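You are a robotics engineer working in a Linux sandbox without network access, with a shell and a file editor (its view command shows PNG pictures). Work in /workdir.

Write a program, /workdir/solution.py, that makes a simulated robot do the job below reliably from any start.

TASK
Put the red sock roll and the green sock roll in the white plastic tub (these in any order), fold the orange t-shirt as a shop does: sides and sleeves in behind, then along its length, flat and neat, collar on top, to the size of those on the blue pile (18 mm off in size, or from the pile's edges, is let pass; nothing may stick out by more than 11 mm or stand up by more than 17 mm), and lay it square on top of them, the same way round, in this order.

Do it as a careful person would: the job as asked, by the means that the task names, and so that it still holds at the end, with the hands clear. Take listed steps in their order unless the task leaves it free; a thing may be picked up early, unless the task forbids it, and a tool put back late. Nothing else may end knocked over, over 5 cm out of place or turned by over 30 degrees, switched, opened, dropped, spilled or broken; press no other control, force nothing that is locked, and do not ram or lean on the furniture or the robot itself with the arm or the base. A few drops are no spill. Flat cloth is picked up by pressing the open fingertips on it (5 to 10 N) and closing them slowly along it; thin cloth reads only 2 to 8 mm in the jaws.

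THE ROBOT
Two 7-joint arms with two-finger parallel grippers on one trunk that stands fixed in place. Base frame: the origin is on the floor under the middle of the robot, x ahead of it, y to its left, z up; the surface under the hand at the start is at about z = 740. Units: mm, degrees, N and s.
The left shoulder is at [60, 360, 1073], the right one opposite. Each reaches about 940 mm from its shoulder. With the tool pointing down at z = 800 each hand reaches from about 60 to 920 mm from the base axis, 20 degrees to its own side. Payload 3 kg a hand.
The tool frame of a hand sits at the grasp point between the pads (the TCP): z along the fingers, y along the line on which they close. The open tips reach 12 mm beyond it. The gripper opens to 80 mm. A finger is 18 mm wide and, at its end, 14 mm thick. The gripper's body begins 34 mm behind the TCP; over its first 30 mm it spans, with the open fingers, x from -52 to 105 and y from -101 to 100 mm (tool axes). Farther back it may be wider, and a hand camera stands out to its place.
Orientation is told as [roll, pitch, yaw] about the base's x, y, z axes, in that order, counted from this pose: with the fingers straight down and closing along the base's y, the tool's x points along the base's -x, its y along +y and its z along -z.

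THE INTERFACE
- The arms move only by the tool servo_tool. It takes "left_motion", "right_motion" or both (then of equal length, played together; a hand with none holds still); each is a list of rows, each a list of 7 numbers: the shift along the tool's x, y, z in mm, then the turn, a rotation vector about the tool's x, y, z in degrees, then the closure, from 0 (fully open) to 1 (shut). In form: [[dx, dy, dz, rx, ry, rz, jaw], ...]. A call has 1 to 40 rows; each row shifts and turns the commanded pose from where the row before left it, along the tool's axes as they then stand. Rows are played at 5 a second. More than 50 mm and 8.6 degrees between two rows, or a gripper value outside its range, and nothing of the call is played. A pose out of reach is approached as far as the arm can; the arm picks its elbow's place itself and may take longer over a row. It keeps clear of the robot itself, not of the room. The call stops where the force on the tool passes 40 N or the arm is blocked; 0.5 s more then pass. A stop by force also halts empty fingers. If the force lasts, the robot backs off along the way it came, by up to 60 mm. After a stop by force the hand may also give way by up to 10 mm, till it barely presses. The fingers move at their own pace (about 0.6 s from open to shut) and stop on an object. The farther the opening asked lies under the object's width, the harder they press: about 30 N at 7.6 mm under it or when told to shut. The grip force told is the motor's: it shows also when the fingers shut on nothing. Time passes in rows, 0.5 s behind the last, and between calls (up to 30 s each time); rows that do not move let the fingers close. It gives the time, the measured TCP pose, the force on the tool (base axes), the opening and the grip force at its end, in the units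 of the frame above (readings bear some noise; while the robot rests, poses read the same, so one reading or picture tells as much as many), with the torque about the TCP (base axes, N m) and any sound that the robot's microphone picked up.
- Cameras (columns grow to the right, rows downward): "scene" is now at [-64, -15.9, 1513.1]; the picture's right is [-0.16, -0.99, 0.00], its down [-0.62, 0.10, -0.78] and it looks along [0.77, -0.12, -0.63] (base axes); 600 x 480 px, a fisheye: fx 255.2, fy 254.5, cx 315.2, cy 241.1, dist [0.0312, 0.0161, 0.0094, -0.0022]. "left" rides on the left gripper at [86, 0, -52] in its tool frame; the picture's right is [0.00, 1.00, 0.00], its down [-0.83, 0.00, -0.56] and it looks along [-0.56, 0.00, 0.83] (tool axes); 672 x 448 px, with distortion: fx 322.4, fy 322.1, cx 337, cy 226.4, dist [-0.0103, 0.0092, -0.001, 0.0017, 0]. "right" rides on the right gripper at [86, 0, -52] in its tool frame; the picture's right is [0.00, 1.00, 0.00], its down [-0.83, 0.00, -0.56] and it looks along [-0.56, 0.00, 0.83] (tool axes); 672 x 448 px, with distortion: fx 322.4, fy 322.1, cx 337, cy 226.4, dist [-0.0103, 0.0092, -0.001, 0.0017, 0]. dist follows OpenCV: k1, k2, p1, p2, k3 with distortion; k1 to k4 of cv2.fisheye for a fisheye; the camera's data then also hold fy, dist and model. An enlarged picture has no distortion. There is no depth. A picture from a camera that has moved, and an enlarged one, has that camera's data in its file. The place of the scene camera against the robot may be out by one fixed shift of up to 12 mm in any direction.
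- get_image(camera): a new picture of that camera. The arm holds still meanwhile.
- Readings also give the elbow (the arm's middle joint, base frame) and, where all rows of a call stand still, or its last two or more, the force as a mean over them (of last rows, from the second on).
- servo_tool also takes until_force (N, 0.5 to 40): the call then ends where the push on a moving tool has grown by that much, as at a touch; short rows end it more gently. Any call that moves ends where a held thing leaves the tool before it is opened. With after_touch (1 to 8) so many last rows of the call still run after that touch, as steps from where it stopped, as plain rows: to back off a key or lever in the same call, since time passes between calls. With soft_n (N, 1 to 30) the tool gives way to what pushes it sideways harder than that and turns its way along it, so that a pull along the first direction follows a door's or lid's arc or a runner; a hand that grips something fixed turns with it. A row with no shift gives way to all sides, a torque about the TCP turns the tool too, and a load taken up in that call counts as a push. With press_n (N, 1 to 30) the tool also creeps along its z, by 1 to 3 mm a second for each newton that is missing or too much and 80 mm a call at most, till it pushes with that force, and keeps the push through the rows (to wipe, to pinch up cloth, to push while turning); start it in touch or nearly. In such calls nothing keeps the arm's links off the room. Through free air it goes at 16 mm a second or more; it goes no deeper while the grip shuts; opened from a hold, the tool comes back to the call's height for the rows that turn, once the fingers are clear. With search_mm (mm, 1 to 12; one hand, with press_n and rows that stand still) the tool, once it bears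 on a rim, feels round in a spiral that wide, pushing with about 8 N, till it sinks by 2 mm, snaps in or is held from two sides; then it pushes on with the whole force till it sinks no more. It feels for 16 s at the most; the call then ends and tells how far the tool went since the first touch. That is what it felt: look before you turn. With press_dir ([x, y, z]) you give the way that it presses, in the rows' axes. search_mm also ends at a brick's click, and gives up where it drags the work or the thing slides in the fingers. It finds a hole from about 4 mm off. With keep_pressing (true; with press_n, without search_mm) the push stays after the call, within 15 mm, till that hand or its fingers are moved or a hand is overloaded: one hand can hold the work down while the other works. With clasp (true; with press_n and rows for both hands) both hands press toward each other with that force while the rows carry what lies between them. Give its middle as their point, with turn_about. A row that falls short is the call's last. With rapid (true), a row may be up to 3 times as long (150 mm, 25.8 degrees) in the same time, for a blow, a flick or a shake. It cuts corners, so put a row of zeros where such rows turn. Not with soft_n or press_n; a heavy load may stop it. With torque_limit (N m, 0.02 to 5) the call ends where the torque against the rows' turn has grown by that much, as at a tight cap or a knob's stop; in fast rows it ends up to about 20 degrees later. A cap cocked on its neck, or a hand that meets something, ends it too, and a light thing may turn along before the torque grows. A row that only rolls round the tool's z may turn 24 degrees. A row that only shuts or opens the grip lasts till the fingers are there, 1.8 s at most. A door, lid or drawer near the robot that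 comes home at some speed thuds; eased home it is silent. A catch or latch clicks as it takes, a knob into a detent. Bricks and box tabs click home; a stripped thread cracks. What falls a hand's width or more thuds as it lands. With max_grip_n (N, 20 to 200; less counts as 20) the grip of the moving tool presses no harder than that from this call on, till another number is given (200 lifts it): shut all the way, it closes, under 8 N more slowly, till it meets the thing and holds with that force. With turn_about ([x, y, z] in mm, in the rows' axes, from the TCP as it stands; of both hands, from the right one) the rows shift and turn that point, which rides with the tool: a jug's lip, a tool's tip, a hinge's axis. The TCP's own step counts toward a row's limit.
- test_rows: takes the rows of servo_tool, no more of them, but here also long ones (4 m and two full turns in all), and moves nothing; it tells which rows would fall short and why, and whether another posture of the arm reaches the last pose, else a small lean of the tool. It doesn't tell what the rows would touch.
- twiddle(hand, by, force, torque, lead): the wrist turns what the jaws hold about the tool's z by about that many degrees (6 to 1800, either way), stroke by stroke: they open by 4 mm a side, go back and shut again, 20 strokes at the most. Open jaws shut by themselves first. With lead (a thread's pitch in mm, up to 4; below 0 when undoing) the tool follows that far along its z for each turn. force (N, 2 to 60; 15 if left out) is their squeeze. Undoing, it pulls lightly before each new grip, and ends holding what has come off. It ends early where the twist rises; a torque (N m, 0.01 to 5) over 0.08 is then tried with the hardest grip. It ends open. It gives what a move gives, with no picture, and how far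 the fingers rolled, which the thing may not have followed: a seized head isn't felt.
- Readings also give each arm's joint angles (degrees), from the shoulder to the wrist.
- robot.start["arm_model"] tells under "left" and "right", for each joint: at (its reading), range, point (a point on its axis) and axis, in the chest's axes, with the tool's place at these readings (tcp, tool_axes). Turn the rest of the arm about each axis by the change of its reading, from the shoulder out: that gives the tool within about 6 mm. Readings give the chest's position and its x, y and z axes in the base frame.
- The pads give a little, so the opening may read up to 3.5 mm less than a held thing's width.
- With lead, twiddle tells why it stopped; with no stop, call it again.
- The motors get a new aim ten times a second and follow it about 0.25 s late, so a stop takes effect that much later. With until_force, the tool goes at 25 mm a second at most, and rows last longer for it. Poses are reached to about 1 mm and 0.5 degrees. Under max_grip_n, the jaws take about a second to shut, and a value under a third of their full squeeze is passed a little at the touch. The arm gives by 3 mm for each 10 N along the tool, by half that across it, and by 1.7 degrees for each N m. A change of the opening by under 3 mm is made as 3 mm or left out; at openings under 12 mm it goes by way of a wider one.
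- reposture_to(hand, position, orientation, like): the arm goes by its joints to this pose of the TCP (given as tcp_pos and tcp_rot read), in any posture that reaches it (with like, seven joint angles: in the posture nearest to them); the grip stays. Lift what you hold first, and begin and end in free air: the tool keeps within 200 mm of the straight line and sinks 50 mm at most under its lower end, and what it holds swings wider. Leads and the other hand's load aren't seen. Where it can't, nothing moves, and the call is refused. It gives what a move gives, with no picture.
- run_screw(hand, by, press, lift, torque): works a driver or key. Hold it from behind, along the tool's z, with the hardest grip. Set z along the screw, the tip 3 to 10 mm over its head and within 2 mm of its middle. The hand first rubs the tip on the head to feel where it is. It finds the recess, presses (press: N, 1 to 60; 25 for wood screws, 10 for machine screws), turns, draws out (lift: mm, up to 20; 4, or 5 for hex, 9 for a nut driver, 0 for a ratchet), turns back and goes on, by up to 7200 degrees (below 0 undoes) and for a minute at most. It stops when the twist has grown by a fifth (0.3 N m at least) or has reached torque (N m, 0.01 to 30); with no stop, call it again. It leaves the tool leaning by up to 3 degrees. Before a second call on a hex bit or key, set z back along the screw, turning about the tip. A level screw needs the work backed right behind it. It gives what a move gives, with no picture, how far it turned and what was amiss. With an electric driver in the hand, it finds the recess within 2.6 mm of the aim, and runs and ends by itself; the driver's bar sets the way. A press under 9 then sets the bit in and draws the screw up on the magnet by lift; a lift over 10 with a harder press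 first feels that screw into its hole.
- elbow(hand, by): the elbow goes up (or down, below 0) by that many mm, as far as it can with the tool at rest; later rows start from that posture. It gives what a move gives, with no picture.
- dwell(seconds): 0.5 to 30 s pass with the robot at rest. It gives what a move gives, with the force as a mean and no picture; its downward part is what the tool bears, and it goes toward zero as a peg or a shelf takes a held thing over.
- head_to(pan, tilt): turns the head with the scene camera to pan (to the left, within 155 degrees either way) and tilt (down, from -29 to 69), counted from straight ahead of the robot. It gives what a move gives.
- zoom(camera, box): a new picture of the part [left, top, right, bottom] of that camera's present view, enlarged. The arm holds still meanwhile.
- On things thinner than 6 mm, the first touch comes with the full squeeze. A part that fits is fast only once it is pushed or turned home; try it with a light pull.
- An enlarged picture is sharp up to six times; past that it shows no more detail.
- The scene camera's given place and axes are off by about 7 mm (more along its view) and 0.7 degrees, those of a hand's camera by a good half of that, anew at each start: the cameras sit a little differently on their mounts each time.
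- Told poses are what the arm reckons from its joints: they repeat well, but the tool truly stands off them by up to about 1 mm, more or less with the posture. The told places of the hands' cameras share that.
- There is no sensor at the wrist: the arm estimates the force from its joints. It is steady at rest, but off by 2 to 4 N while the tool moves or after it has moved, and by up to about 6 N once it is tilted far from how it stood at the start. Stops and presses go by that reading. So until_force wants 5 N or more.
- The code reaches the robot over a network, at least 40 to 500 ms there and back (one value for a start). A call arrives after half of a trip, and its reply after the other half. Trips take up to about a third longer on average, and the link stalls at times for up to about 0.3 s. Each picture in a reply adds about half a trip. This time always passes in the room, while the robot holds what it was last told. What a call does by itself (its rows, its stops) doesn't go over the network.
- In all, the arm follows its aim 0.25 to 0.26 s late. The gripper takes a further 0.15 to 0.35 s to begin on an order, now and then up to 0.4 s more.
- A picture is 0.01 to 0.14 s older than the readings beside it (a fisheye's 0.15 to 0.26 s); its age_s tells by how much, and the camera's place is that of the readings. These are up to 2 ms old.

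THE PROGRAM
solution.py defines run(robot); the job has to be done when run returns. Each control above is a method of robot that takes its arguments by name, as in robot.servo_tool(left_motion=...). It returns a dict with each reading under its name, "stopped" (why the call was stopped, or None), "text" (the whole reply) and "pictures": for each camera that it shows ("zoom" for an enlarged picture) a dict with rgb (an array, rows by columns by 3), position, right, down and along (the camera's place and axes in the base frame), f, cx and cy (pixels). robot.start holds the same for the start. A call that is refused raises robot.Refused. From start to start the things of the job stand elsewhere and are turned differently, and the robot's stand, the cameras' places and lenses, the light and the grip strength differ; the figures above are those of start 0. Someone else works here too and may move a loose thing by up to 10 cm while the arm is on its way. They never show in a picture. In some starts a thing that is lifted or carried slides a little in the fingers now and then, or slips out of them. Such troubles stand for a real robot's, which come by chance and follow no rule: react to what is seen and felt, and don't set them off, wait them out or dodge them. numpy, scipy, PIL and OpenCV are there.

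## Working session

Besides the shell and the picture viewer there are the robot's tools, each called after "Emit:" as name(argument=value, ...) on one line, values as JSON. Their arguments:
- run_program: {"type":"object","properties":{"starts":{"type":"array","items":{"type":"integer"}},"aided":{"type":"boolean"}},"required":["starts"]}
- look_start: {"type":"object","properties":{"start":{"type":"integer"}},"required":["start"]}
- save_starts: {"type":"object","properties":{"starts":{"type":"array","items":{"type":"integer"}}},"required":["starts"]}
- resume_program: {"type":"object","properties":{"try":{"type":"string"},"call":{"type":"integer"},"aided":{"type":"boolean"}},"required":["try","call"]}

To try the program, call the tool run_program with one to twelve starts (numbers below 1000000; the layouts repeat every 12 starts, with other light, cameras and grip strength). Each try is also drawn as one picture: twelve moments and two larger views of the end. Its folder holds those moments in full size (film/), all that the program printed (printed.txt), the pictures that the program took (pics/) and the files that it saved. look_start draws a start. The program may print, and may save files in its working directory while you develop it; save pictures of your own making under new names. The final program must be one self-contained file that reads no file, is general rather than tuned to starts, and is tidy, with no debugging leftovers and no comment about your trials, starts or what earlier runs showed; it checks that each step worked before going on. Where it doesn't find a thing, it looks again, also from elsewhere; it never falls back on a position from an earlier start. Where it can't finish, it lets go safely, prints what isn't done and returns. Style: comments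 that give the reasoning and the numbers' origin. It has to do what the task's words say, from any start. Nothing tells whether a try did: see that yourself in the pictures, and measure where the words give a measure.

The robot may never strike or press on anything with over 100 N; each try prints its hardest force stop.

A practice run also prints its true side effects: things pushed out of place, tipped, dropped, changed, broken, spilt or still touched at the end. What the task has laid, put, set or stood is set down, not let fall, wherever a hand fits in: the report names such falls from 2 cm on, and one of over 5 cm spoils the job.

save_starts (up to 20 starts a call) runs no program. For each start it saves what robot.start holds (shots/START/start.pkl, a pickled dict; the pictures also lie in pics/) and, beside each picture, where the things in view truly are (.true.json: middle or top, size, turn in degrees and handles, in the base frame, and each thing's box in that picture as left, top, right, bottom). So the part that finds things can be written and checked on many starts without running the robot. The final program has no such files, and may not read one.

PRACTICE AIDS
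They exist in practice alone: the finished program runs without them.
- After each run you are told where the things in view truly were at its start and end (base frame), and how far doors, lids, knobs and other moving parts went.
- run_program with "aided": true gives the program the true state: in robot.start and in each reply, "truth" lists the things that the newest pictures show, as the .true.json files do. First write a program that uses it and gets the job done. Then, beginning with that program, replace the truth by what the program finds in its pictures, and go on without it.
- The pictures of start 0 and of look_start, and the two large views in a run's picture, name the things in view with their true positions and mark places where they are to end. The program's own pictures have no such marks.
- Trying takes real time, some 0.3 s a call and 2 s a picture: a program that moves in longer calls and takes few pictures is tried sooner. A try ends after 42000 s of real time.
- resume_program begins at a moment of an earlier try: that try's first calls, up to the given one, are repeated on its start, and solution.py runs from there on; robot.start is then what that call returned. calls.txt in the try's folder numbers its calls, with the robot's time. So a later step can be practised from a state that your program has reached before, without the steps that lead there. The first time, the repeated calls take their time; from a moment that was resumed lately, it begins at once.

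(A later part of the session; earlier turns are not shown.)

```bash
cd /workdir; cat src/h_open.py; cat src/j_run.py; cat src/x19.py; cat fake.py
```

```text
# ---------------------------------------------------------------- opening the shirt out
# The lowest point of a hanging cloth is a corner, and a cloth that is trailed onto the table lies
# with that corner bare at its end. From a cuff it is the opposite corner of the hem. Held by
# those two, the other sleeve hangs free, and its shoulder is on the same side as the hem corner.
# Held by that shoulder and that corner, the whole shirt hangs open.

DIAGONAL = 520.0                              # cuff to hem corner is 577 mm, less the grips and some slack
FOLD = 116.0                                  # a fold pinched here comes to lie 100 mm aside
SHOULDER_GRIP, HEM_GRIP = (FOLD, 44.0), (FOLD, LENGTH - 14)       # a whole finger inside the edge
SIDE_SPAN = HEM_GRIP[1] - SHOULDER_GRIP[1]
CUFF_HANG = CUFF[0][0] + FOLD - RIDGE         # how low the far cuff hangs from a fold's line
HEM_AT = (290.0, 318.0)                       # in this range of y both hands can pinch the hem nearly upright
FARTHEST = 878.0                              # reach along the table from the shoulder, leaning 33 degrees
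PILE_WAITS = -425.0                           # here the pile is clear of the open shirt and of the hands
FITS = 3.0                                    # a flat part fits the pattern to 1 or 2 mm, any other to 4 or more
FRONT_RING = 0.04                             # the front's collar seam reads 0.07 to 0.09, plain cloth 0.015


def empty_basket(cell):
    """Lift the heap out and trail it onto the table between the pile and the basket."""
    arms = cell.arms
    for height in (53.0, 35.0, 20.0, 20.0, None):
        picture = cell.view("left", cell.boxes["basket"].middle[1], -6.0)
        basket = cell.find("basket", "left", picture)
        cloth = points_of(opened(plan(picture, TABLE + 40, coloured(picture, "orange")) > 0.5, 5))
        cloth = cloth[basket.gap(cloth) < -12]
        if len(cloth) * GRID ** 2 < 400:
            return
        if height is None:
            raise Trouble("the shirt is still in the basket")
        middle = cloth[np.argmin(np.linalg.norm(cloth - cloth.mean(0), axis=1))]
        along, aside = basket.local(middle)
        middle = basket.middle + np.clip(along, -120, 120) * heading(basket.turn) + np.clip(aside, -65, 65) * across(heading(basket.turn))
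        grip = pose(middle, TABLE + height, basket.turn, PINCH)
        begin = max(cell.boxes["pile"].corners()[:, 1].max() + 50, -300.0)
        last = pose((660.0, basket.corners()[:, 1].min() - 70), TABLE + 60, 0.0, SHUT)
        try:
            arms.must({"left": changed(grip, z=CLEAR), "right": cell.parked("right")}, {"left": grip, "speed": 25},
                      {"left": changed(grip, opening=SHUT)})
            if arms.holds("left"):
                # The heap hangs 250 mm low. It goes down more gently than 45 degrees, so its end trails.
                carry(cell, {"left": pose(middle, TABLE + 350, 0.0, SHUT)}, {"left": changed(last, xy=(660.0, begin), z=TABLE + 300)},
                      {"left": changed(last, xy=(660.0, begin + 15), z=TABLE + 265)}, {"left": last, "speed": 40}, *release({"left": last}))
        except Trouble as trouble:
            print("emptying the basket:", trouble)
            let_go(cell)


def make_room(cell):
    """Push the basket and the pile out of the way, and choose where along the table the shirt is to lie."""
    basket = cell.boxes["basket"]
    cell.move_basket(basket.moved((905 + basket.length / 2, max(basket.middle[1], 240.0)), 0.0), 25.0)
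    pile = cell.find("pile", "right")
    home = cell.home.setdefault("pile", pile)
    if pile.middle[1] > PILE_WAITS + 25 or abs(pile.turn - home.turn) > 25:
        cell.return_pile("pile", home.moved((home.middle[0] - 10, min(home.middle[1], PILE_WAITS)), home.turn))
    # While the shirt is spread, its shoulder has to pass the tub.
    passing = cell.boxes["tub"].corners()[:, 1].max() + 50 + LENGTH - SHOULDER_GRIP[1]
    hem = min(max(HEM_AT[0], passing), cell.left_edge - 20)
    cell.lane, cell.hem = hem - (LENGTH - HEM_GRIP[1]) - SIDE_SPAN / 2, min(hem, HEM_AT[1])


def holding(hand, x, y, height):
    """A leg for one hand that holds the shirt."""
    return {hand: pose((x, y), TABLE + height, -55.0 * SIDE[hand], SHUT)}


def hang(cell, hand, y):
    """The legs that hang the shirt from one hand. From a corner it hangs 550 mm low, and has to pass over the pile."""
    here = cell.arms.at(hand)
    return [{hand: changed(here, z=max(here[2], TABLE + 150)), OTHER[hand]: cell.parked(OTHER[hand])}, holding(hand, 700, y, 610)]


def let_go(cell):
    """Set down what the hands hold, and open them."""
    arms = cell.arms
    held = {h: arms.at(h) for h in HANDS if arms.holds(h)}
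    if len(held) == 2 and all(p[2] < TABLE + 230 and p[0] > cell.front for p in held.values()):
        level = max([TABLE] + [box.top for box in cell.obstacles() for p in held.values() if box.gap(p) < 110])
        arms.go({**{h: changed(p, z=min(p[2], level + 25)) for h, p in held.items()}, "speed": 20}, until_force=10)
        arms.go({h: changed(arms.at(h), opening=OPEN) for h in held})
    hand = keep_one(cell)
    if hand:
        # The shirt is trailed to the right, so that the end that was held lies bare on that side.
        last = holding(hand, 660, max(-110.0, cell.boxes["pile"].corners()[:, 1].max() + 120), 60)
        carry(cell, *hang(cell, hand, 100.0), holding(hand, 700, 190, 440), last, *release(last))
        cell.rest()


def take_end(cell, hand):
    """Trail the shirt from the hand toward that hand's side, and take its end with the other."""
    other, side = OTHER[hand], SIDE[hand]

    def spot(x, y, height):
        return holding(hand, x, 20.0 + y * side, height)

    def end():
        return look(cell, other, 20.0 - 80 * side, TABLE + 4).tip(heading(-100 * side))

    carry(cell, *hang(cell, hand, 20.0 - 80 * side), {**spot(720, -110, 590), "rows": 2}, spot(690, 60, 480), spot(650, 220, 390), spot(600, 330, 280))
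    tip, inward = end()
    if tip[1] * side > 150:                   # folded, or held near its middle, it does not reach the table from there
        carry(cell, {other: cell.parked(other)}, spot(690, 30, 280), spot(620, 310, 70))
        tip, inward = end()
    pinch_tip(cell, other, tip, inward)


def pair(x, y, span, height, lead=(0.0, 0.0), yaw=85.0):
    """Both shut hands side by side about y. The left one is ahead by lead, in x and in height."""
    return {"left": pose((x + lead[0], y + span / 2), TABLE + height + lead[1], -yaw, SHUT),
            "right": pose((x, y - span / 2), TABLE + height, yaw, SHUT)}


def draw_apart(cell, place, span):
    """Lift the shirt to place(span). Returns that span, or a smaller one if the cloth comes taut before."""
    arms = cell.arms

    def apart():
        return np.linalg.norm(arms.at("left")[:2] - arms.at("right")[:2])

    carry(cell, {h: changed(arms.at(h), z=max(arms.at(h)[2], TABLE + 80)) for h in HANDS}, place(min(apart(), span - 10)))
    return span if carry(cell, {**place(span), "speed": 5}, until_force=10) else apart() - 12


def lay_diagonal(cell, y, span):
    """Trail the part below the taut diagonal onto the table, away from its edge, and let the right hand go."""
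    # That part hangs 340 mm low. Its end is drawn over the table's front edge, which smooths it.
    end = {"left": pose((860.0, y + span / 2 - 30), TABLE + 75, -85.0, SHUT), "right": pose((830.0, y - span / 2 + 40), TABLE + 60, 85.0, SHUT)}
    carry(cell, pair(cell.front - 40, y, span, 400), pair(cell.front - 40, y, span, 270), pair(660, y, span, 170),
          pair(825, y + 10, span - 20, 95), end, *release({"right": end["right"]}))


def find_shirt(cell):
    """A sight of the whole shirt, wherever it lies on the table."""
    for hand, y in (("right", -120.0), ("left", 150.0), ("right", -400.0), ("left", 400.0)):
        try:
            sight = look(cell, hand, y, TABLE + 6)
        except Trouble:
            continue
        middle = sight.points[:, 1].mean()
        return sight if abs(middle - y) < 120 else look(cell, "left" if middle > 0 else "right", middle, TABLE + 6)
    raise Lost("the shirt is not on the table")


def take_by_side(cell):
    """End with the right hand on a shoulder and the left on the hem corner below it."""
    arms = cell.arms
    y = max(60.0, cell.boxes["pile"].corners()[:, 1].max() + 255)
    for attempt in range(8):
        try:
            if not any(arms.holds(h) for h in HANDS):
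                pinch_tip(cell, "right", *find_shirt(cell).tip(heading(-90 - 25 * (attempt % 3))))
            hand = "right" if arms.holds("right") else "left"
            take_end(cell, hand)
            span = draw_apart(cell, lambda span: pair(720, 40, span, 420), DIAGONAL)
            note("diagonal", span)
            if span < LENGTH - 15:            # the first grip was not on an end of the shirt, but the second is
                carry(cell, {hand: changed(arms.at(hand), opening=OPEN)}, {hand: cell.parked(hand)})
                continue
            lay_diagonal(cell, y, span)
            sight = look(cell, "right", y - 90)
            lie, corner = sight.fit(SLEEVE_PART, -1, 38.0, 45.0), sight.tip(heading(180))
            note("sleeve", lie, corner[0])
            if lie.misfit < FITS:
                return pinch(cell, right=pinch_pose(cell, "right", lie.at((-FOLD, SHOULDER_GRIP[1])), lie.turn, slack=30.0))
            if corner[0][1] > y:
                # The right hand had a shoulder, not a cuff. What hung lowest is the hem corner below that shoulder.
                pinch_tip(cell, "right", *sight.tip(heading(-50)))
                arms.must(*release({"left": arms.at("left")}))
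                return pinch_tip(cell, "left", *corner)
            let_go(cell)                      # the right hand had the hem: it now takes the other end
        except Trouble as trouble:
            print("opening the shirt:", trouble)
            if attempt % 2:
                let_go(cell)
            else:
                keep_one(cell)
    raise Trouble("the shirt could not be opened out")


def spread(cell, lead, further):
    """Draw the shirt over the table's front edge, away from the robot, which smooths its near side.

    What lay beyond the grips comes to lie on top. The left hand is ahead by lead along the cloth if it
    holds the hem's corner, not the fold's line. The right one ends that much further on than the left.
    """
    def at(x, height, slope):
        poses = pair(cell.front + x, cell.lane, span, height, lead * heading(slope))
        farthest = shoulder("right")[0] + np.sqrt(FARTHEST ** 2 - (poses["right"][1] - shoulder("right")[1]) ** 2)
        poses["right"][0] = min(poses["right"][0] + further * max(x, 0) / 300, farthest)
        return poses

    span = draw_apart(cell, lambda span: pair(620, cell.lane, span, CUFF_HANG + 40, (0.0, lead)), SIDE_SPAN)
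    note("span", span)
    if lead:
        # A corner that lay folded on top still leans on the cloth. It drops off when that overhangs.
        carry(cell, at(70, 300, 90), at(280, 210, 55), {**at(280, 212, 55), "rows": 2}, at(90, CUFF_HANG + 70, 90))
    end = at(300 if lead else 310, 35, 35)
    carry(cell, at(-60, CUFF_HANG + 20, 90), at(-60, 200, 90), at(70, 120, 55), {**at(260, 70, 40), "speed": 40},
          {**end, "speed": 25}, *release(end))


def open_out(cell):
    """Lay the shirt face down with its collar to the right and its far side folded in.

    Returns the sight of it, and the lies of its near sleeve and of its near hem corner.
    """
    cell.arms.raise_elbows()
    take_by_side(cell)
    spread(cell, 60.0, 0.0)
    for turned in range(4):
        sight = look(cell, "left", cell.lane - 20)
        top, hem = sight.fit(TOP_PART, -1, 90.0, 30.0), sight.fit(HEM_PART, -1, 90.0, 30.0)
        right, left = top.at((-FOLD, SHOULDER_GRIP[1])), hem.at((-FOLD, HEM_GRIP[1]))
        span, misfit = np.linalg.norm(left - right), max(top.misfit, hem.misfit)
        note("spread", top, hem, span, sight.ring(top))
        # If the shirt is smooth, its two ends agree on how it lies, to 3 degrees and 17 mm.
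        smooth = abs(top.turn - hem.turn) < 5.5 and np.linalg.norm(top.origin - hem.origin) < 30
        if turned and smooth and sight.ring(top) < FRONT_RING and misfit < FITS:
            return sight, top, hem
        if turned == 3 or misfit > FITS + 1.5 or not SIDE_SPAN - 80 < span < SIDE_SPAN + 25:
            break
        # Taken by the near fold's line and spread again, the shirt turns over with that side folded in.
        ridge = bearing(left - right)
        pinch(cell, right=pinch_pose(cell, "right", right, ridge), left=pinch_pose(cell, "left", left, ridge - 180))
        spread(cell, 0.0, 52.0)               # far enough for the near cuff to come onto the table
    raise Trouble("the shirt does not lie open")


# ---------------------------------------------------------------- the job

ATTEMPTS = 4


def take_off_pile(cell):
    """If the shirt lies on the pile, trail it onto the table to the left. Hung from a corner of its fold, it comes undone."""
    pile = cell.boxes["pile"]
    for _ in range(3):
        try:
            points = look(cell, "right", pile.middle[1], pile.top + 10).points
        except Trouble:
            return
        points = points[pile.gap(points) < -28]
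        if len(points) * GRID ** 2 < 1000:
            return
        spot = points[np.argmax(points @ heading(pile.turn + 135))]
        pinch(cell, plies=2, right=pinch_pose(cell, "right", spot, pile.turn + 90, slack=40.0, level=pile.top))
        last = holding("right", 640, 240, 90)
        carry(cell, {"right": changed(cell.arms.at("right"), z=TABLE + 470), "left": cell.parked("left")},
              holding("right", 690, -20, 450), holding("right", 690, 0, 380), last, *release(last))


def fold_and_stack(cell, leeway):
    """One attempt, from the shirt lying anyhow. Its measures may be off by the leeway beyond what the task lets pass."""
    if "basket" in cell.home:
        take_off_pile(cell)
    else:
        empty_basket(cell)
    make_room(cell)
    fold_near_side(cell, *open_out(cell))
    collar = fold_in_half(cell, leeway)
    check_packet(*see_packet(cell, collar)[:2], leeway)
    bring_pile(cell, collar)
    turn_onto_pile(cell, collar)
    check_stack(cell, leeway)
    cell.return_pile("full pile", cell.home["pile"])
    check_stack(cell, 0.0)


def stack_shirt(cell):
    for left in reversed(range(ATTEMPTS)):
        try:
            # With no attempt left, a fold that is roughly right is better than none.
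            return fold_and_stack(cell, 0.0 if left else 20.0)
        except Trouble as trouble:
            if not left:
                raise
            print("The shirt is taken up again:", trouble)
            let_go(cell)


def put_back(cell):
    """Return what was pushed aside. The task lets 50 mm and 30 degrees pass."""
    def astray(name):
        box, home = cell.boxes[name], cell.home.get(name, cell.boxes[name])
        return np.linalg.norm(box.middle - home.middle) > 38 or abs(wrap(box.turn - home.turn)) > 20

    if astray("basket"):
        cell.move_basket(cell.home["basket"], 28.0)
    if astray("pile"):
        cell.return_pile("full pile", cell.home["pile"])
    for name in ("basket", "pile"):
        if astray(name):
            raise Trouble("the %s is out of place" % name)


def check_socks(cell):
    if len(socks_in_tub(cell, over_tub(cell, "right", OPEN))) < len(SOCKS):
        put_socks_away(cell)


def run(robot):
    cell = Cell(robot)
    try:
        cell.survey()
    except Trouble as trouble:
        print("Nothing is done:", trouble)
        return
    for step, undone in ((put_socks_away, "The sock rolls are not both in the tub"),
                         (stack_shirt, "The shirt does not lie neatly folded on the pile"),
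                         (put_back, "What was pushed aside is not all back"),
                         (check_socks, "The sock rolls are not both seen in the tub at the end")):
        try:
            step(cell)
            cell.rest()
        except (Trouble, Lost) as trouble:
            print("%s: %s" % (undone, trouble))
            try:
                let_go(cell)
            except Trouble:
                cell.arms.go({h: changed(cell.arms.at(h), opening=OPEN) for h in HANDS})

import time as _t
def note(what, *a):
    print(what, *[("[%s %.1f m%.1f]" % (x.origin, x.turn, x.misfit)) if isinstance(x, Lie) else "[%s %.1f %.0fx%.0f]" % (x.middle, x.turn, x.length, x.width) if isinstance(x, Box) else str(np.round(np.array(x, float), 3 if np.size(x) == 1 else 0).tolist()) for x in a])

def which(robot):
    return min(STARTS, key=lambda n: np.linalg.norm(np.array(STARTS[n]) - np.r_[robot.start["left_tcp_pos"], robot.start["right_tcp_pos"]]))

def side_views(cell, hand, middle, top):
    cell.travel(**{hand: pose(middle + (-150, 0), top + 80, 0, OPEN, (22, 0))}); cell.picture(hand)
    print("sides")

def stereo(cell, hand, box, level):
    pictures = [cell.view_down(hand, box.middle + d, level + 40) for d in ((-35, -40), (30, -40), (0, 40))]
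    inner = Box(box.middle, box.turn, box.length - 16, box.width - 16, 0)
    H, flat = relief(pictures, inner, level)
    H = cv2.medianBlur((H + 10).astype(np.uint8), 11).astype(float) - 10
    S = cv2.GaussianBlur(H, (0, 0), 3)
    k = np.unravel_index(np.argmax(S), S.shape)
    note("stereo", box, np.percentile(H, [10, 50, 80, 95, 99.5]), S.max(), flat[k], box.local(flat[k]))
    return flat[k], S.max()

class Cutoff(BaseException): pass
_real_run, _check_packet, _check_stack, _half, _go, _carry = run, check_packet, check_stack, fold_in_half, Arms.go, carry
def check_packet(sight, box, leeway):
    try: _check_packet(sight, box, 0.0)
    except Trouble as t: print("STRICT", t); _check_packet(sight, box, 30.0)
def check_stack(cell, leeway):
    try: _check_stack(cell, 0.0)
    except Trouble as t: print("STRICT", t)
    sight, box, pile = see_stack(cell)
    stereo(cell, "right", box, pile.top)
    side_views(cell, "right", pile.middle, pile.top)
    cell.travel(right=pose(pile.middle + (40, -190), pile.top + 70, 90, OPEN, (0, 22))); cell.picture("right"); print("sides")
    raise Cutoff()
def fold_in_half(cell, leeway):
    cell.late = True
    return _half(cell, 20.0)
def carry(cell, *legs, **k):
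    r = _carry(cell, *legs, **k)
    if getattr(cell, "late", 0) and all(cell.arms.holds(h) for h in HANDS): peek(cell, (195, 110, 435, 350))
    return r
_T0 = _t.time()
def _go2(self, *a, **k):
    if _t.time() - _T0 > CUTOFF: raise Cutoff()
    return _go(self, *a, **k)
Arms.go = _go2
CUTOFF = 7900

def run(robot):
    global FOLD, WIDTH, HEM_PINCH, END_PINCH, END_OUT, END_STROKE, END_HEIGHT, END_CANT, BASKET_RISE
    n = which(robot)
    FOLD, WIDTH = ((112.0, 210.0), (116.0, 207.0))[(n + n // 4) % 2]
    HEM_PINCH = (36.0, 36.0, 46.0)[n // 4]
    END_PINCH, END_OUT = ((58.0, 2.0), (46.0, 2.0), (46.0, -10.0), (68.0, 2.0))[n % 4]
    END_STROKE, END_HEIGHT, END_CANT = ((40.0, 24.0, 0.0), (25.0, 30.0, 0.0), (45.0, 32.0, 18.0))[n % 3]
    print("variant", n, FOLD, WIDTH, "hem", HEM_PINCH, "end", END_PINCH, END_OUT, "release", END_STROKE, END_HEIGHT, END_CANT)
    try:
        _real_run(robot)
    except Cutoff:
        print("CUTOFF")
"""kinematic stand-in for the robot, with drawn pictures: checks code paths and reach only"""
import sys, glob, pickle, numpy as np, cv2, kin
from scipy.spatial.transform import Rotation as Rot
from layouts import L
def load(tail):
    g={}; src=''.join(open(f).read() for f in sorted(glob.glob('/workdir/src/[a-y]_*.py')))+(open('/workdir/src/starts.py').read()+open(tail).read() if tail else '')
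    open('/tmp/sol.py','w').write(src); exec(compile(src,'/tmp/sol.py','exec'),g); return g
DOWN=np.diag([-1.,1,-1])
class Fake:
    class Refused(Exception): pass
    def __init__(s,g,n,ik=True):
        s.g=g; s.start=pickle.load(open(f'/workdir/shots/{n}/start.pkl','rb')); s.ik=ik
        s.p={h:np.array(s.start[h+'_tcp_pos'],float) for h in('left','right')}; s.R={h:DOWN.copy() for h in s.p}; s.w={h:80. for h in s.p}; s.q={h:None for h in s.p}
        B=g['Box']; l=dict(L[n]); l.setdefault('pile',(678,-334,-90))
        s.box={'pile':B(l['pile'][:2],l['pile'][2]+90,226,205,781),'basket':B(l['basket'][:2],l['basket'][2]+90,310,234,800),'tub':B(l['tub'][:2],l['tub'][2],182,129,785)}
        s.edge=l['pile'][1]+910; s.shirt=s.box['basket'].middle+np.array([[-90,-70],[90,-70],[90,70],[-90,70]]); s.z=780; s.t=0; s.grip=4.0
    def reply(s):
        r={'stopped':None,'text':'','time':s.t}
        for h in s.p:
            r[h+'_tcp_pos']=s.p[h].copy(); r[h+'_tcp_rot']=Rot.from_matrix(s.R[h]@DOWN).as_euler('xyz',degrees=True); r[h+'_width']=s.w[h]; r[h+'_ft_force']=[0,0,0]; r[h+'_elbow']=[0,0,0]
        return r
    def servo_tool(s,left_motion=None,right_motion=None,**k):
        M={h:m for h,m in(('left',left_motion),('right',right_motion)) if m}; n=len(next(iter(M.values()))); assert n<=40 and all(len(m)==n for m in M.values())
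        for i in range(n):
            for h,m in M.items():
                r=np.array(m[i]); assert np.linalg.norm(r[:3])<=50 and np.linalg.norm(r[3:6])<=8.6,(h,r)
                s.p[h]=s.p[h]+s.R[h]@r[:3]; s.R[h]=s.R[h]@Rot.from_rotvec(r[3:6],degrees=True).as_matrix(); s.w[h]=max(80*(1-r[6]),s.grip)
                if s.ik and np.abs(r[:6]).max()>0.01:
                    s.q[h],e,a,_=kin.ik(h,s.p[h],s.R[h],s.q[h],it=22)
                    if e>3 or a>2: print('  !! IK',h,np.round(s.p[h]),np.round(Rot.from_matrix(s.R[h]@DOWN).as_euler('xyz',degrees=True)),'err %.0f %.0f'%(e,a),np.round(s.q[h]))
                P=s.p[h]+s.g['BODY']@s.R[h].T
                c=min([P[P[:,0]>520,2].min(initial=999)-740]+[np.maximum(b.gap(P),P[:,2]-b.top).min() for b in s.box.values()])
                if c<3: print('  !! body',h,np.round(s.p[h]),'%.0f'%c)
            d=np.linalg.norm(s.p['left']-s.p['right'])
            if d<250 and not getattr(s,'close',0): print('  !! hands %.0f'%d,np.round(s.p['left']),np.round(s.p['right']))
        s.t+=n*0.2+1.0
        return s.reply()
    def elbow(s,**k): return s.reply()
    def reposture_to(s,hand,position,orientation,like):
        s.p[hand]=np.array(position); s.R[hand]=Rot.from_euler('xyz',orientation,degrees=True).as_matrix()@DOWN
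        s.q[hand],e,a,_=kin.ik(hand,s.p[hand],s.R[hand],like)
        if e>3 or a>2: print('  !! reposture',hand,np.round(position),e,a)
        s.t+=3; return s.reply()
    def get_image(s,camera):
        R=s.R[camera]; pic=dict(position=s.p[camera]+R@[86,0,-52],right=R@[0,1,0],down=R@[-.829,0,-.559],along=R@[-.559,0,.829],f=322.,cx=337.,cy=226.)
        im=np.full((448,672,3),60,np.uint8)
        def poly(P,z,c):
            P=np.asarray(P,float); P=np.vstack([np.linspace(a,b,12) for a,b in zip(P,np.roll(P,-1,0))]); Q=np.c_[P,np.full(len(P),z)]
            Q=Q[(Q-pic['position'])@pic['along']>20]
            if len(Q)>2: cv2.fillPoly(im,[np.round(np.clip(np.stack(s.g['project'](pic,Q),1),-5000,5000)*16).astype(np.int32)],c,cv2.LINE_AA,4)
        poly([[530,s.edge],[1370,s.edge],[1370,s.edge-1200],[530,s.edge-1200]],740,(160,128,92))
        for n,c in(('pile',(70,92,122)),('basket',(130,128,120)),('tub',(190,188,176))):
            for z in np.linspace(745,s.box[n].top,5): poly(s.box[n].corners(),z,c)
        poly(s.shirt,s.z,(210,143,66)); pic['rgb']=im; s.last=im
        return dict(s.reply(),pictures={camera:pic})
def stage(g,f):
    half=g['NECK']+g['SHOULDER']+g['CUFF']+[(187,200),(180,260),(180,g['LENGTH'])]; full=np.array(half+g['mirrored'](half),float); Lie=g['Lie']
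    def after(name,fn,before=None):
        old=g[name]
        def new(*a,**k):
            print('>>',name,'t=%.0f'%f.t)
            if before: before(*a)
            r=old(*a,**k); fn(*a); return r
        g[name]=new
    def put(P,z=743): f.shirt=P; f.z=z
    g['mount_errors']=lambda p:{h:np.zeros(6) for h in f.p}; g['put_socks_away']=lambda c:c.find('tub','right')
    y=f.box['basket'].middle[1]-117
    oc=g['carry']
    def carry(cell,*l,**k):
        if f.z==780: put(np.array([[650,y-330],[740,y-200],[700,y-60],[580,y-100]]))
        return oc(cell,*l,**k)
    g['carry']=carry
    after('take_end',lambda *a:0,lambda *a:put(np.array([[690,130],[700,-50],[600,-200],[590,0]])))
    after('lay_diagonal',lambda c,y:put(Lie((612,y-142),38).at(full)))
    after('spread',lambda c,lead,fur:put(Lie((745,c.lane-257),88).at(np.clip(full,(-999,0),(130,999))) if lead else Lie((808,c.lane-250),95).at(np.clip(full,(-999,0),(107,999)))))
    strip=lambda y:put(Lie((653,y),90).at(np.clip(full,(-105,0),(105,999))))
    after('fold_near_side',lambda c,*a:strip(c.hem-485))
    after('see_collar',lambda *a:0,lambda *a:strip(12))
    after('fold_in_half',lambda c,*a:(put(g['Box']((653,132),90,240,206,0).corners(),754),setattr(f,'close',0)),lambda *a:setattr(f,'close',1))
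    after('left_behind',lambda *a:0,lambda *a:put(g['Box']((653,200),90,240,206,0).corners(),754))
    after('turn_onto_pile',lambda *a:(put(f.box['pile'].corners(),795),setattr(f,'close',0)),lambda *a:setattr(f,'close',1))
    g['Sight'].ring=lambda s,lie:0.08 if lie.turn<92 or lie.turn>150 else 0.0; g['peek']=lambda *a:0
    g['_CELL']=[]; oi=g['Cell'].__init__
    g['Cell'].__init__=lambda s,r:(oi(s,r),g['_CELL'].append(s))[0]; g['socks_in_tub']=lambda *a:[1,2]
    sl=g['Cell'].push
    def push(self,name,hand,contact,places):
        goal=places[-1]; print('>> push',name,np.round(goal.middle),'%.0f'%goal.turn,'t=%.0f'%f.t); full=name; name=name.split()[-1]
        keep=f.box.pop(name); fd=self.find
        def find(*a): 
            if name=='pile' and f.z>790: f.shirt=keep.moved(goal.middle,goal.turn).corners()
            f.box[name]=keep.moved(goal.middle,goal.turn); del self.find; return fd(*a)
        self.find=find; return sl(self,full,hand,contact,places)
    g['Cell'].push=push
if __name__=='__main__':
    np.set_printoptions(precision=1,suppress=True,linewidth=200)
    for n in map(int,sys.argv[2:]):
        print('=====',n); g=load(sys.argv[1] if sys.argv[1]!='-' else None); f=Fake(g,n); stage(g,f)
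        try: g['run'](f)
        except KeyError as e: print('KeyError',e); cv2.imwrite('/workdir/view/m.png',f.last[...,::-1])
        print('t=%.0f'%f.t)
```

```bash
cd /workdir; cat src/a_head.py src/b_arms.py src/d_cell.py
```

```text
"""Put two sock rolls in the tub, fold the orange t-shirt and lay it on the blue pile."""
import cv2
import numpy as np
from scipy.ndimage import binary_fill_holes, map_coordinates
from scipy.optimize import least_squares
from scipy.spatial.transform import Rotation

HANDS = ("left", "right")
OTHER = {"left": "right", "right": "left"}
SIDE = {"left": 1.0, "right": -1.0}           # sign of the arm's side along the base's y

TABLE = 740.0                                 # height of the top, from the robot's description
TIPS = 12.0                                   # the finger tips reach this far beyond the TCP
SHUT = 0.0                                    # jaw openings are given in mm throughout
OPEN = 80.0


class Trouble(Exception):
    """A step did not work and there is no safe way to go on with it."""


class Lost(Exception):
    """The shirt is out of reach for good."""


def unit(v):
    v = np.asarray(v, float)
    return v / (np.linalg.norm(v) + 1e-9)


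def heading(degrees):
    return np.array([np.cos(np.radians(degrees)), np.sin(np.radians(degrees))])


def bearing(v):
    return float(np.degrees(np.arctan2(v[1], v[0])))


def across(v):
    """The flat vector a quarter turn to the left of v."""
    return np.array([-v[1], v[0]], float)


def wrap(degrees, period=360.0):
    return (degrees + period / 2) % period - period / 2


class Box:
    """An upright box on the table: middle, bearing of its length, length, width, top height."""

    def __init__(self, middle, turn, length, width, top):
        self.middle, self.turn = np.asarray(middle, float), turn
        self.length, self.width, self.top = length, width, top

    def moved(self, middle, turn):
        return Box(middle, turn, self.length, self.width, self.top)

    def turned_like(self, turn):
        """The same box, with the side that points nearest to that bearing counted as its length."""
        quarters = round((turn - self.turn) / 90)
        sides = (self.width, self.length) if quarters % 2 else (self.length, self.width)
        return Box(self.middle, self.turn + 90 * quarters, *sides, self.top)

    def local(self, points):
        d = np.asarray(points, float)[..., :2] - self.middle
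        return d @ heading(self.turn), d @ across(heading(self.turn))

    def gap(self, points):
        """Flat distance of points from the box, below zero inside it."""
        a, b = self.local(points)
        a, b = np.abs(a) - self.length / 2, np.abs(b) - self.width / 2
        return np.hypot(np.maximum(a, 0), np.maximum(b, 0)) + np.minimum(np.maximum(a, b), 0)

    def corners(self):
        a, b = heading(self.turn) * self.length / 2, across(heading(self.turn)) * self.width / 2
        return self.middle + np.array([a + b, a - b, -a - b, -a + b])


# ---------------------------------------------------------------- arms
# A pose is [x, y, z, yaw, lean x, lean y, opening]. The place is that between the finger tips.
# The fingers point down, are turned by yaw about the vertical, and their tips are then swung by
# the lean (degrees) toward that flat direction. Unlike a rotation matrix this keeps count of
# which way round the wrist is wound. The camera is on the side opposite to heading(yaw).

DOWN = np.diag([-1.0, 1.0, -1.0])             # tool axes with the fingers down and yaw 0
ROW_SHIFT, ROW_TURN = 47.0, 8.3               # just under the limits of a row, 50 mm and 8.6 degrees
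# From the arm model: the wrist centre lies 219 mm behind the tips and 88 mm to the side, and is
# 719 mm from the shoulder with the elbow straight. The margin keeps the elbow a little bent.
WRIST_BACK, WRIST_ASIDE, WRIST_REACH = 219.0, 88.0, 706.0


def shoulder(hand):
    return np.array([60.0, 360.0 * SIDE[hand], 1073.0])


def pose(xy, z, yaw=0.0, opening=OPEN, lean=(0.0, 0.0)):
    return np.array([xy[0], xy[1], z, yaw, lean[0], lean[1], opening], float)


def changed(p, xy=None, z=None, yaw=None, opening=None, lean=None):
    """A copy of pose p with the named parts replaced."""
    return pose(p[:2] if xy is None else xy, p[2] if z is None else z, p[3] if yaw is None else yaw,
                p[6] if opening is None else opening, p[4:6] if lean is None else lean)


def swing(lean):
    return Rotation.from_rotvec([lean[1], -lean[0], 0.0], degrees=True).as_matrix()


def tool_axes(p):
    return swing(p[4:6]) @ Rotation.from_euler("z", p[3], degrees=True).as_matrix() @ DOWN


def tcp(p):
    return p[:3] - TIPS * tool_axes(p)[:, 2]


def drawn_back(p, distance):
    """Pose p, drawn back along its fingers."""
    return np.r_[p[:3] - distance * tool_axes(p)[:, 2], p[3:]]


def touching(p, level=TABLE):
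    """Pose p at the height at which the lowest corner of its fingers, 18 by 14 mm, meets the level."""
    axes = tool_axes(p)
    return changed(p, z=level + 9 * abs(axes[2, 0]) + (p[6] / 2 + 14) * abs(axes[2, 1]))


def wrist_distance(hand, p):
    along = tool_axes(p)[:, 2]
    out = p[:3] - WRIST_BACK * along - shoulder(hand)
    return np.linalg.norm(out - WRIST_ASIDE * unit(out - (out @ along) * along))


def reachable(hand, p, front=0.0):
    """Pose p, leaned away from the shoulder as the arm's length needs.

    It is raised if the gripper's body would then touch the table, which begins at x = front.
    """
    away = unit(p[:2] - shoulder(hand)[:2])
    for extra in range(71):
        q = changed(p, lean=p[4:6] + extra * away)
        if wrist_distance(hand, q) <= WRIST_REACH:
            body = body_points(q)
            return changed(q, z=q[2] + TABLE + 4 - body[body[:, 0] > front - 25, 2].min(initial=TABLE + 4))
    raise Trouble("the %s hand cannot reach %s" % (hand, np.round(p[:3])))


def yaw_fits(hand, xy, yaw):
    """The last joint turns 209 degrees one way and 119 the other, counted from the arm's plane."""
    turn = (yaw - bearing(np.asarray(xy) - shoulder(hand)[:2])) * SIDE[hand]
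    return -197.0 < turn < 107.0


# The underside of the gripper's body and of its camera, in the tool's axes.
BODY = np.array([(x, y, -34.0) for x in (-34, 0, 34) for y in np.linspace(-101, 101, 9)]
                + [(-52, y, -50.0) for y in (-40, 0, 40)]
                + [(x, y, -34.0) for x in (65, 85, 105) for y in (-25, 0, 25)])


def body_points(p):
    return tcp(p) + BODY @ tool_axes(p).T


def clearance(p, boxes):
    """Least distance of the hand, but for its tips, from the table and from the boxes on it."""
    fingers = [(x, s * (p[6] / 2 + d), z) for x in (-10, 10) for s in (-1, 1) for d, z in ((16, 0.0), (32, -22.0))]
    points = tcp(p) + np.vstack([BODY, fingers]) @ tool_axes(p).T
    least = points[:, 2].min() - TABLE
    for box in boxes:
        least = min(least, np.maximum(box.gap(points), points[:, 2] - box.top).min())
    return least


class Arms:
    """Moves both hands through poses given in the base frame."""

    def __init__(self, robot):
        self.robot = robot
        self.now = robot.start
        self.front = 0.0                      # x of the table's front edge, once it is known
        self.yaw = {h: 0.0 for h in HANDS}
        self.opening = {h: min(self.width(h), OPEN) for h in HANDS}

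    def width(self, hand):
        return self.now[hand + "_width"]

    def force(self, hand):
        return np.array(self.now[hand + "_ft_force"], float)

    def holds(self, hand):
        """Cloth reads 2 to 8 mm in shut jaws, empty ones read 0."""
        return self.opening[hand] == SHUT and self.width(hand) > 0.8

    def at(self, hand):
        """The measured pose, with the opening last asked for."""
        axes = Rotation.from_euler("xyz", self.now[hand + "_tcp_rot"], degrees=True).as_matrix() @ DOWN
        lean = unit(axes[:2, 2]) * np.degrees(np.arccos(np.clip(-axes[2, 2], -1, 1)))
        yaw = bearing((swing(lean).T @ axes @ DOWN)[:2, 0])
        yaw = self.yaw[hand] + wrap(yaw - self.yaw[hand])
        return np.array([*(self.now[hand + "_tcp_pos"] + TIPS * axes[:, 2]), yaw, *lean, self.opening[hand]])

    def _rows(self, hand, poses):
        rows, last = [], self.at(hand)
        for p in poses:
            axes = tool_axes(last)
            turn = Rotation.from_matrix(axes.T @ tool_axes(p)).as_rotvec(degrees=True)
            rows.append([float(v) for v in (*(axes.T @ (tcp(p) - tcp(last))), *turn, np.clip(1 - p[6] / OPEN, 0, 1))])
            last = p
        return rows

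    def _leg(self, begin, end, rows, speed):
        """Equal steps for all hands from one set of poses to the next, each within a row's limits."""
        for hand in begin:
            rows = max(rows, int(np.ceil(np.linalg.norm(end[hand][:3] - begin[hand][:3]) / speed)))
        while True:
            steps = {}
            for hand in begin:
                line = [begin[hand] + (end[hand] - begin[hand]) * k / rows for k in range(rows + 1)]
                steps[hand] = [line[0]] + [reachable(hand, p, self.front) for p in line[1:]]
            turn = max(np.degrees(Rotation.from_matrix(tool_axes(p).T @ tool_axes(q)).magnitude())
                       for s in steps.values() for p, q in zip(s, s[1:]))
            wound = max(abs(end[h][3] - begin[h][3]) / rows for h in begin)
            if max(turn, wound) <= ROW_TURN or rows > 60:
                return {hand: s[1:] for hand, s in steps.items()}
            rows += 1

    def go(self, *legs, **options):
        """Play legs, each {hand: pose} with an optional "speed" (mm a row) or least number of "rows".

        A hand that a leg does not name stays where it is. Returns False if a call was cut short.
        """
        hands = [h for h in HANDS if any(h in leg for leg in legs)]
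        path = {h: [] for h in hands}
        last = {h: self.at(h) for h in hands}
        for leg in legs:
            end = {h: leg.get(h, last[h]) for h in hands}
            steps = self._leg(last, end, leg.get("rows", 1), leg.get("speed", ROW_SHIFT))
            for hand in hands:
                path[hand] += steps[hand]
                last[hand] = steps[hand][-1]
        for k in range(0, len(path[hands[0]]), 40):
            part = {h: path[h][k:k + 40] for h in hands}
            try:
                self.now = self.robot.servo_tool(**{h + "_motion": self._rows(h, part[h]) for h in hands}, **options)
            except self.robot.Refused as refusal:
                raise Trouble("a move was refused: %s" % refusal) from None
            off = {h: np.linalg.norm([tcp(p) - self.now[h + "_tcp_pos"] for p in part[h]], axis=1) for h in hands}
            cut = bool(self.now["stopped"]) or "out of reach" in self.now["text"]
            reached = int(np.argmin(sum(off.values()))) if cut else -1
            for hand in hands:
                self.yaw[hand], self.opening[hand] = part[hand][reached][3], round(part[hand][reached][6], 3)
            if cut:
                return False
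        return True

    def must(self, *legs, **options):
        if not self.go(*legs, **options):
            raise Trouble("a move was cut short: %s" % (self.now["stopped"] or "out of reach"))

    def reposture(self, hand, p, like):
        """Take an empty hand through free air to pose p, in the posture nearest to those joint angles."""
        angles = Rotation.from_matrix(tool_axes(p) @ DOWN).as_euler("xyz", degrees=True)
        try:
            self.now = self.robot.reposture_to(hand=hand, position=tcp(p).tolist(), orientation=angles.tolist(), like=like)
            self.yaw[hand] = p[3]
        except self.robot.Refused:
            self.must({hand: changed(p, opening=self.opening[hand])})

    def raise_elbows(self, hands=HANDS):
        """The elbows drift from move to move. At their highest they leave the most room between the arms."""
        for hand in hands:
            self.now = self.robot.elbow(hand=hand, by=200)


# ---------------------------------------------------------------- the work place

BASKET_RISE = 0.0
CLEAR = TABLE + 115                           # tips at this height pass over all that is on the table


class Cell:
    """The robot at its table: its arms, its corrected cameras and what it has found there."""

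    def __init__(self, robot):
        self.robot = robot
        self.arms = Arms(robot)
        self.errors = {h: np.zeros(6) for h in HANDS}
        self.boxes = {}                       # where the things are now
        self.home = {}                        # where those were that have been pushed aside
        self.front = None                     # x of the table's front edge
        self.left_edge = np.inf               # y of its left edge
        self.lane = None                      # y of the middle of the shirt when it lies open
        self.hem = None                       # and of its hem

    def picture(self, hand):
        raw = self.robot.get_image(camera=hand)["pictures"][hand]
        return remounted(dict(raw, hand=hand, tool=tool_axes(self.arms.at(hand))), self.errors[hand])

    def parked(self, hand):
        """High on the hand's own side, out of the other's way."""
        return pose((500.0, 540.0 * SIDE[hand]), TABLE + 290)

    def viewpoint(self, hand, y, lean=-10.0):
        """Leaned back a little at this height, the camera sees from the table's front edge to x = 930."""
        y = np.clip(y * SIDE[hand], -100.0, 540.0) * SIDE[hand]
        return pose((670.0, y), TABLE + 363, lean=(lean, 0.0))

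    def travel(self, **goals):
        """Take empty hands to poses in free air, rising first where they are low."""
        here = {h: self.arms.at(h) for h in goals}
        low = {h: changed(p, z=CLEAR) for h, p in here.items() if p[2] < CLEAR - 5}
        self.arms.must(*([low] if low else []), goals)

    def rest(self):
        """Part the empty hands, each toward its own side, and park them with their wrists unwound."""
        self.arms.go({h: changed(p, z=max(p[2], CLEAR)) for h in HANDS for p in [self.arms.at(h)]},
                     {h: changed(p, xy=(p[0], np.clip(p[1] + 130 * SIDE[h], -540, 540)), z=max(p[2], CLEAR + 50))
                      for h in HANDS for p in [self.arms.at(h)]})
        for hand in HANDS:
            self.arms.reposture(hand, self.parked(hand), [0, -5, 0, 135, 0, 50, 0])

    def view_from(self, hand, p):
        goals, other = {hand: p}, OTHER[hand]
        if abs(self.arms.at(other)[1] - p[1]) < 330 and not self.arms.holds(other):
            goals[other] = self.parked(other)
        self.travel(**goals)
        return self.picture(hand)

    def view(self, hand, y, lean=-10.0):
        return self.view_from(hand, self.viewpoint(hand, y, lean))

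    def view_down(self, hand, xy, level):
        """A picture from 320 mm straight above a point. The lean keeps the fingers out of a folded shirt's way."""
        return self.view_from(hand, pose(xy + np.array([45.0, 0.0]), level + 230, lean=(-20.0, 0.0)))

    def find(self, name, hand, picture=None):
        """Look for a thing: in the picture at hand, where it was last seen, then along the table."""
        box = find_box(picture, name, self.left_edge) if picture else None
        places = [(hand, self.boxes[name].middle[1])] if name in self.boxes else []
        places += [(h, y * SIDE[h]) for h in (hand, OTHER[hand]) for y in (330.0, 130.0, 530.0)]
        for h, y in places:
            # The middle of the view lies at x = 770 with the hand upright, and 6.4 mm farther for each degree of lean.
            x = self.boxes[name].middle[0] if name in self.boxes else 860.0 if name == "tub" else 720.0
            first = np.clip((x - 770) / 6.4, -26.0, 14.0)
            for lean in (first, first + (12 if first > 0 else -10)):
                box = box or find_box(self.view(h, y, lean), name, self.left_edge)
        if box is None:
            raise Trouble("the %s was not found" % name)
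        if "pile" in name and name in self.boxes:     # its outline does not tell its collar from its sides
            box = box.turned_like(self.boxes[name].turn)
        self.boxes[name] = box
        return box

    def survey(self):
        """Calibrate both hand cameras on the bare middle of the table, then find its edges and the things."""
        pictures = []
        for hand in HANDS:
            side = SIDE[hand]
            for goal in (pose((640.0, 130.0 * side), TABLE + 358, 0.0, lean=(-10.0, 0.0)),
                         pose((660.0, 60.0 * side), TABLE + 218, -90.0 * side),
                         pose((705.0, 40.0 * side), TABLE + 248, -180.0 * side, lean=(25.0, 0.0))):
                self.arms.must({hand: goal, OTHER[hand]: self.parked(OTHER[hand])})
                pictures.append(self.picture(hand))
        self.errors = mount_errors(pictures)
        self.front = self.arms.front = table_edges(remounted(pictures[0], self.errors["left"]))[0]
        self.travel(**{h: self.viewpoint(h, 350.0 * SIDE[h], -6.0) for h in HANDS})
        picture = self.picture("left")
        self.left_edge = table_edges(picture)[1]
        self.find("basket", "left", picture)
        self.find("pile", "right", self.picture("right"))

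    def obstacles(self):
        return [self.boxes[name] for name in ("basket", "pile", "tub") if name in self.boxes]

    def push(self, name, hand, contact, places):
        """Bring the hand against a thing, move that through these places and look where it is.

        contact(box, play) is the hand's pose against the box, or that many mm short of it. Both
        open fingers bear on the thing, 94 mm apart, so that it takes the hand's turn as well.
        """
        box = self.boxes[name]
        self.home.setdefault(name.split()[-1], box)
        start = contact(box, 18.0)
        self.travel(**{hand: changed(start, z=CLEAR)})
        if self.arms.go({hand: changed(start, z=box.top + 32), "speed": 30}, {hand: start, "speed": 14}):
            legs = [{hand: contact(place, 0.0), "speed": 22} for place in places]
            # A light thing judders as it slides, which can trip the force stop on the way.
            if not self.arms.go({hand: contact(box, 0.0), "speed": 9}, *legs) and len(legs) == 1:
                self.arms.go(*legs)
            here = self.arms.at(hand)
            self.arms.go({hand: changed(here, xy=here[:2] + (contact(places[-1], 12.0) - contact(places[-1], 0.0))[:2])})
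            self.boxes[name] = places[-1]
        return self.find(name, hand)

    def move_basket(self, goal, within):
        """Push the empty basket away by its near wall, or draw it back by the inside of that wall."""
        def contact(box, play):
            # Half a finger is 9 mm. The tips reach 22 mm below the rim, so the body stays above it.
            beyond = -7 - play if way[0] > 0 else 20 + play
            return pose(box.middle + (beyond - box.length / 2) * heading(box.turn), box.top - 22 + BASKET_RISE * (1 if box is goal else -1), box.turn)

        for _ in range(3):
            way = goal.middle - self.boxes["basket"].middle
            if np.linalg.norm(way) > within:
                self.push("basket", "left", contact, [goal])

    def push_pile(self, name, face, aside, places):
        """Push the pile by its lower shirt, which carries what lies on it.

        The face is counted in quarter turns from the fold's, and the hand bears on it that far aside.
        """
        # The folded shirts narrow toward the fold, so their sides slant by about 4 degrees.
        slant = (0, 86, 180, -86)[face % 4]
        # The lean keeps all but the tips off the upper layers. The wrist cannot wind so far that
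        # the camera is always on the outside, and over the pile it needs more lean.
        flip, lean = (0, 15.0) if min(wrap(p.turn + slant) for p in places) > -45 else (180, 22.0)

        def contact(box, play):
            inward = wrap(box.turn + slant)
            xy = box.middle - ((112 if face % 2 else 124) + play) * heading(inward) + aside * across(heading(inward))
            return pose(xy, TABLE + 11, inward + flip, OPEN, lean * heading(inward))

        return self.push(name, "right", contact, places)

    def turn_pile(self, name, turn, side):
        """Turn the pile by pushing it in arcs along the table, to the left (side 1) or right (-1).

        It follows an arc of 210 mm radius if the hand bears 40 mm off its middle. Half way the next
        face takes over. A quarter turn takes it 300 mm along, and 35 mm toward the robot on the way left.
        """
        for _ in range(4):
            box = self.boxes[name]
            if abs(turn - box.turn) < 12:
                return
            sense = np.sign(turn - box.turn)
            face = round((90 * side - box.turn - 15 * sense) / 90)
            inward = box.turn + 90 * face
            step = sense * min(abs(turn - box.turn), 50 + 4 * side + sense * (90 * side - inward))
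            centre = box.middle + sense * 210 * across(heading(inward))
            self.push_pile(name, face, -sense * 40, [box.moved(centre - sense * 210 * across(heading(inward + t)), box.turn + t)
                                                     for t in np.linspace(0, step, 5)[1:]])

    def slide_pile(self, name, goal, within):
        """Push the pile until it is seen within that many mm of the box goal, and half as many degrees."""
        for _ in range(4):
            box = self.boxes[name]
            way = goal.middle - box.middle
            if np.linalg.norm(way) < within and abs(goal.turn - box.turn) < within / 2:
                return
            # The far face is out of reach.
            face = max((k for k in range(4) if heading(box.turn + 90 * k)[0] > -0.7), key=lambda k: way @ heading(box.turn + 90 * k))
            inward = heading(goal.turn + 90 * face)
            # It takes a run to steer the pile or to turn it. What is too much is pushed back next.
            run = max(1.5 * abs(way @ across(inward)), 2.5 * abs(goal.turn - box.turn))
            extra = max(0.0, run - way @ inward) if abs(inward[1]) > 0.7 else 0.0
            self.push_pile(name, face, 0.0, [goal.moved(goal.middle + extra * inward, goal.turn)])

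    def return_pile(self, name, goal):
        """Turn the pile back to the right if it has been turned, and push it to the goal."""
        self.travel(left=self.parked("left"))
        pile = self.boxes[name] = self.boxes["pile"]
        try:
            if abs(goal.turn - pile.turn) > 30:
                # The turn brings it up to 80 mm nearer to the table's edge, so it is first pushed outward.
                self.slide_pile(name, pile.moved((self.front + 162, pile.middle[1]), pile.turn), 20.0)
            self.turn_pile(name, goal.turn, -1)
            self.slide_pile(name, goal, 25.0)
        finally:
            self.boxes["pile"] = pile.moved(self.boxes[name].middle, self.boxes[name].turn)
```

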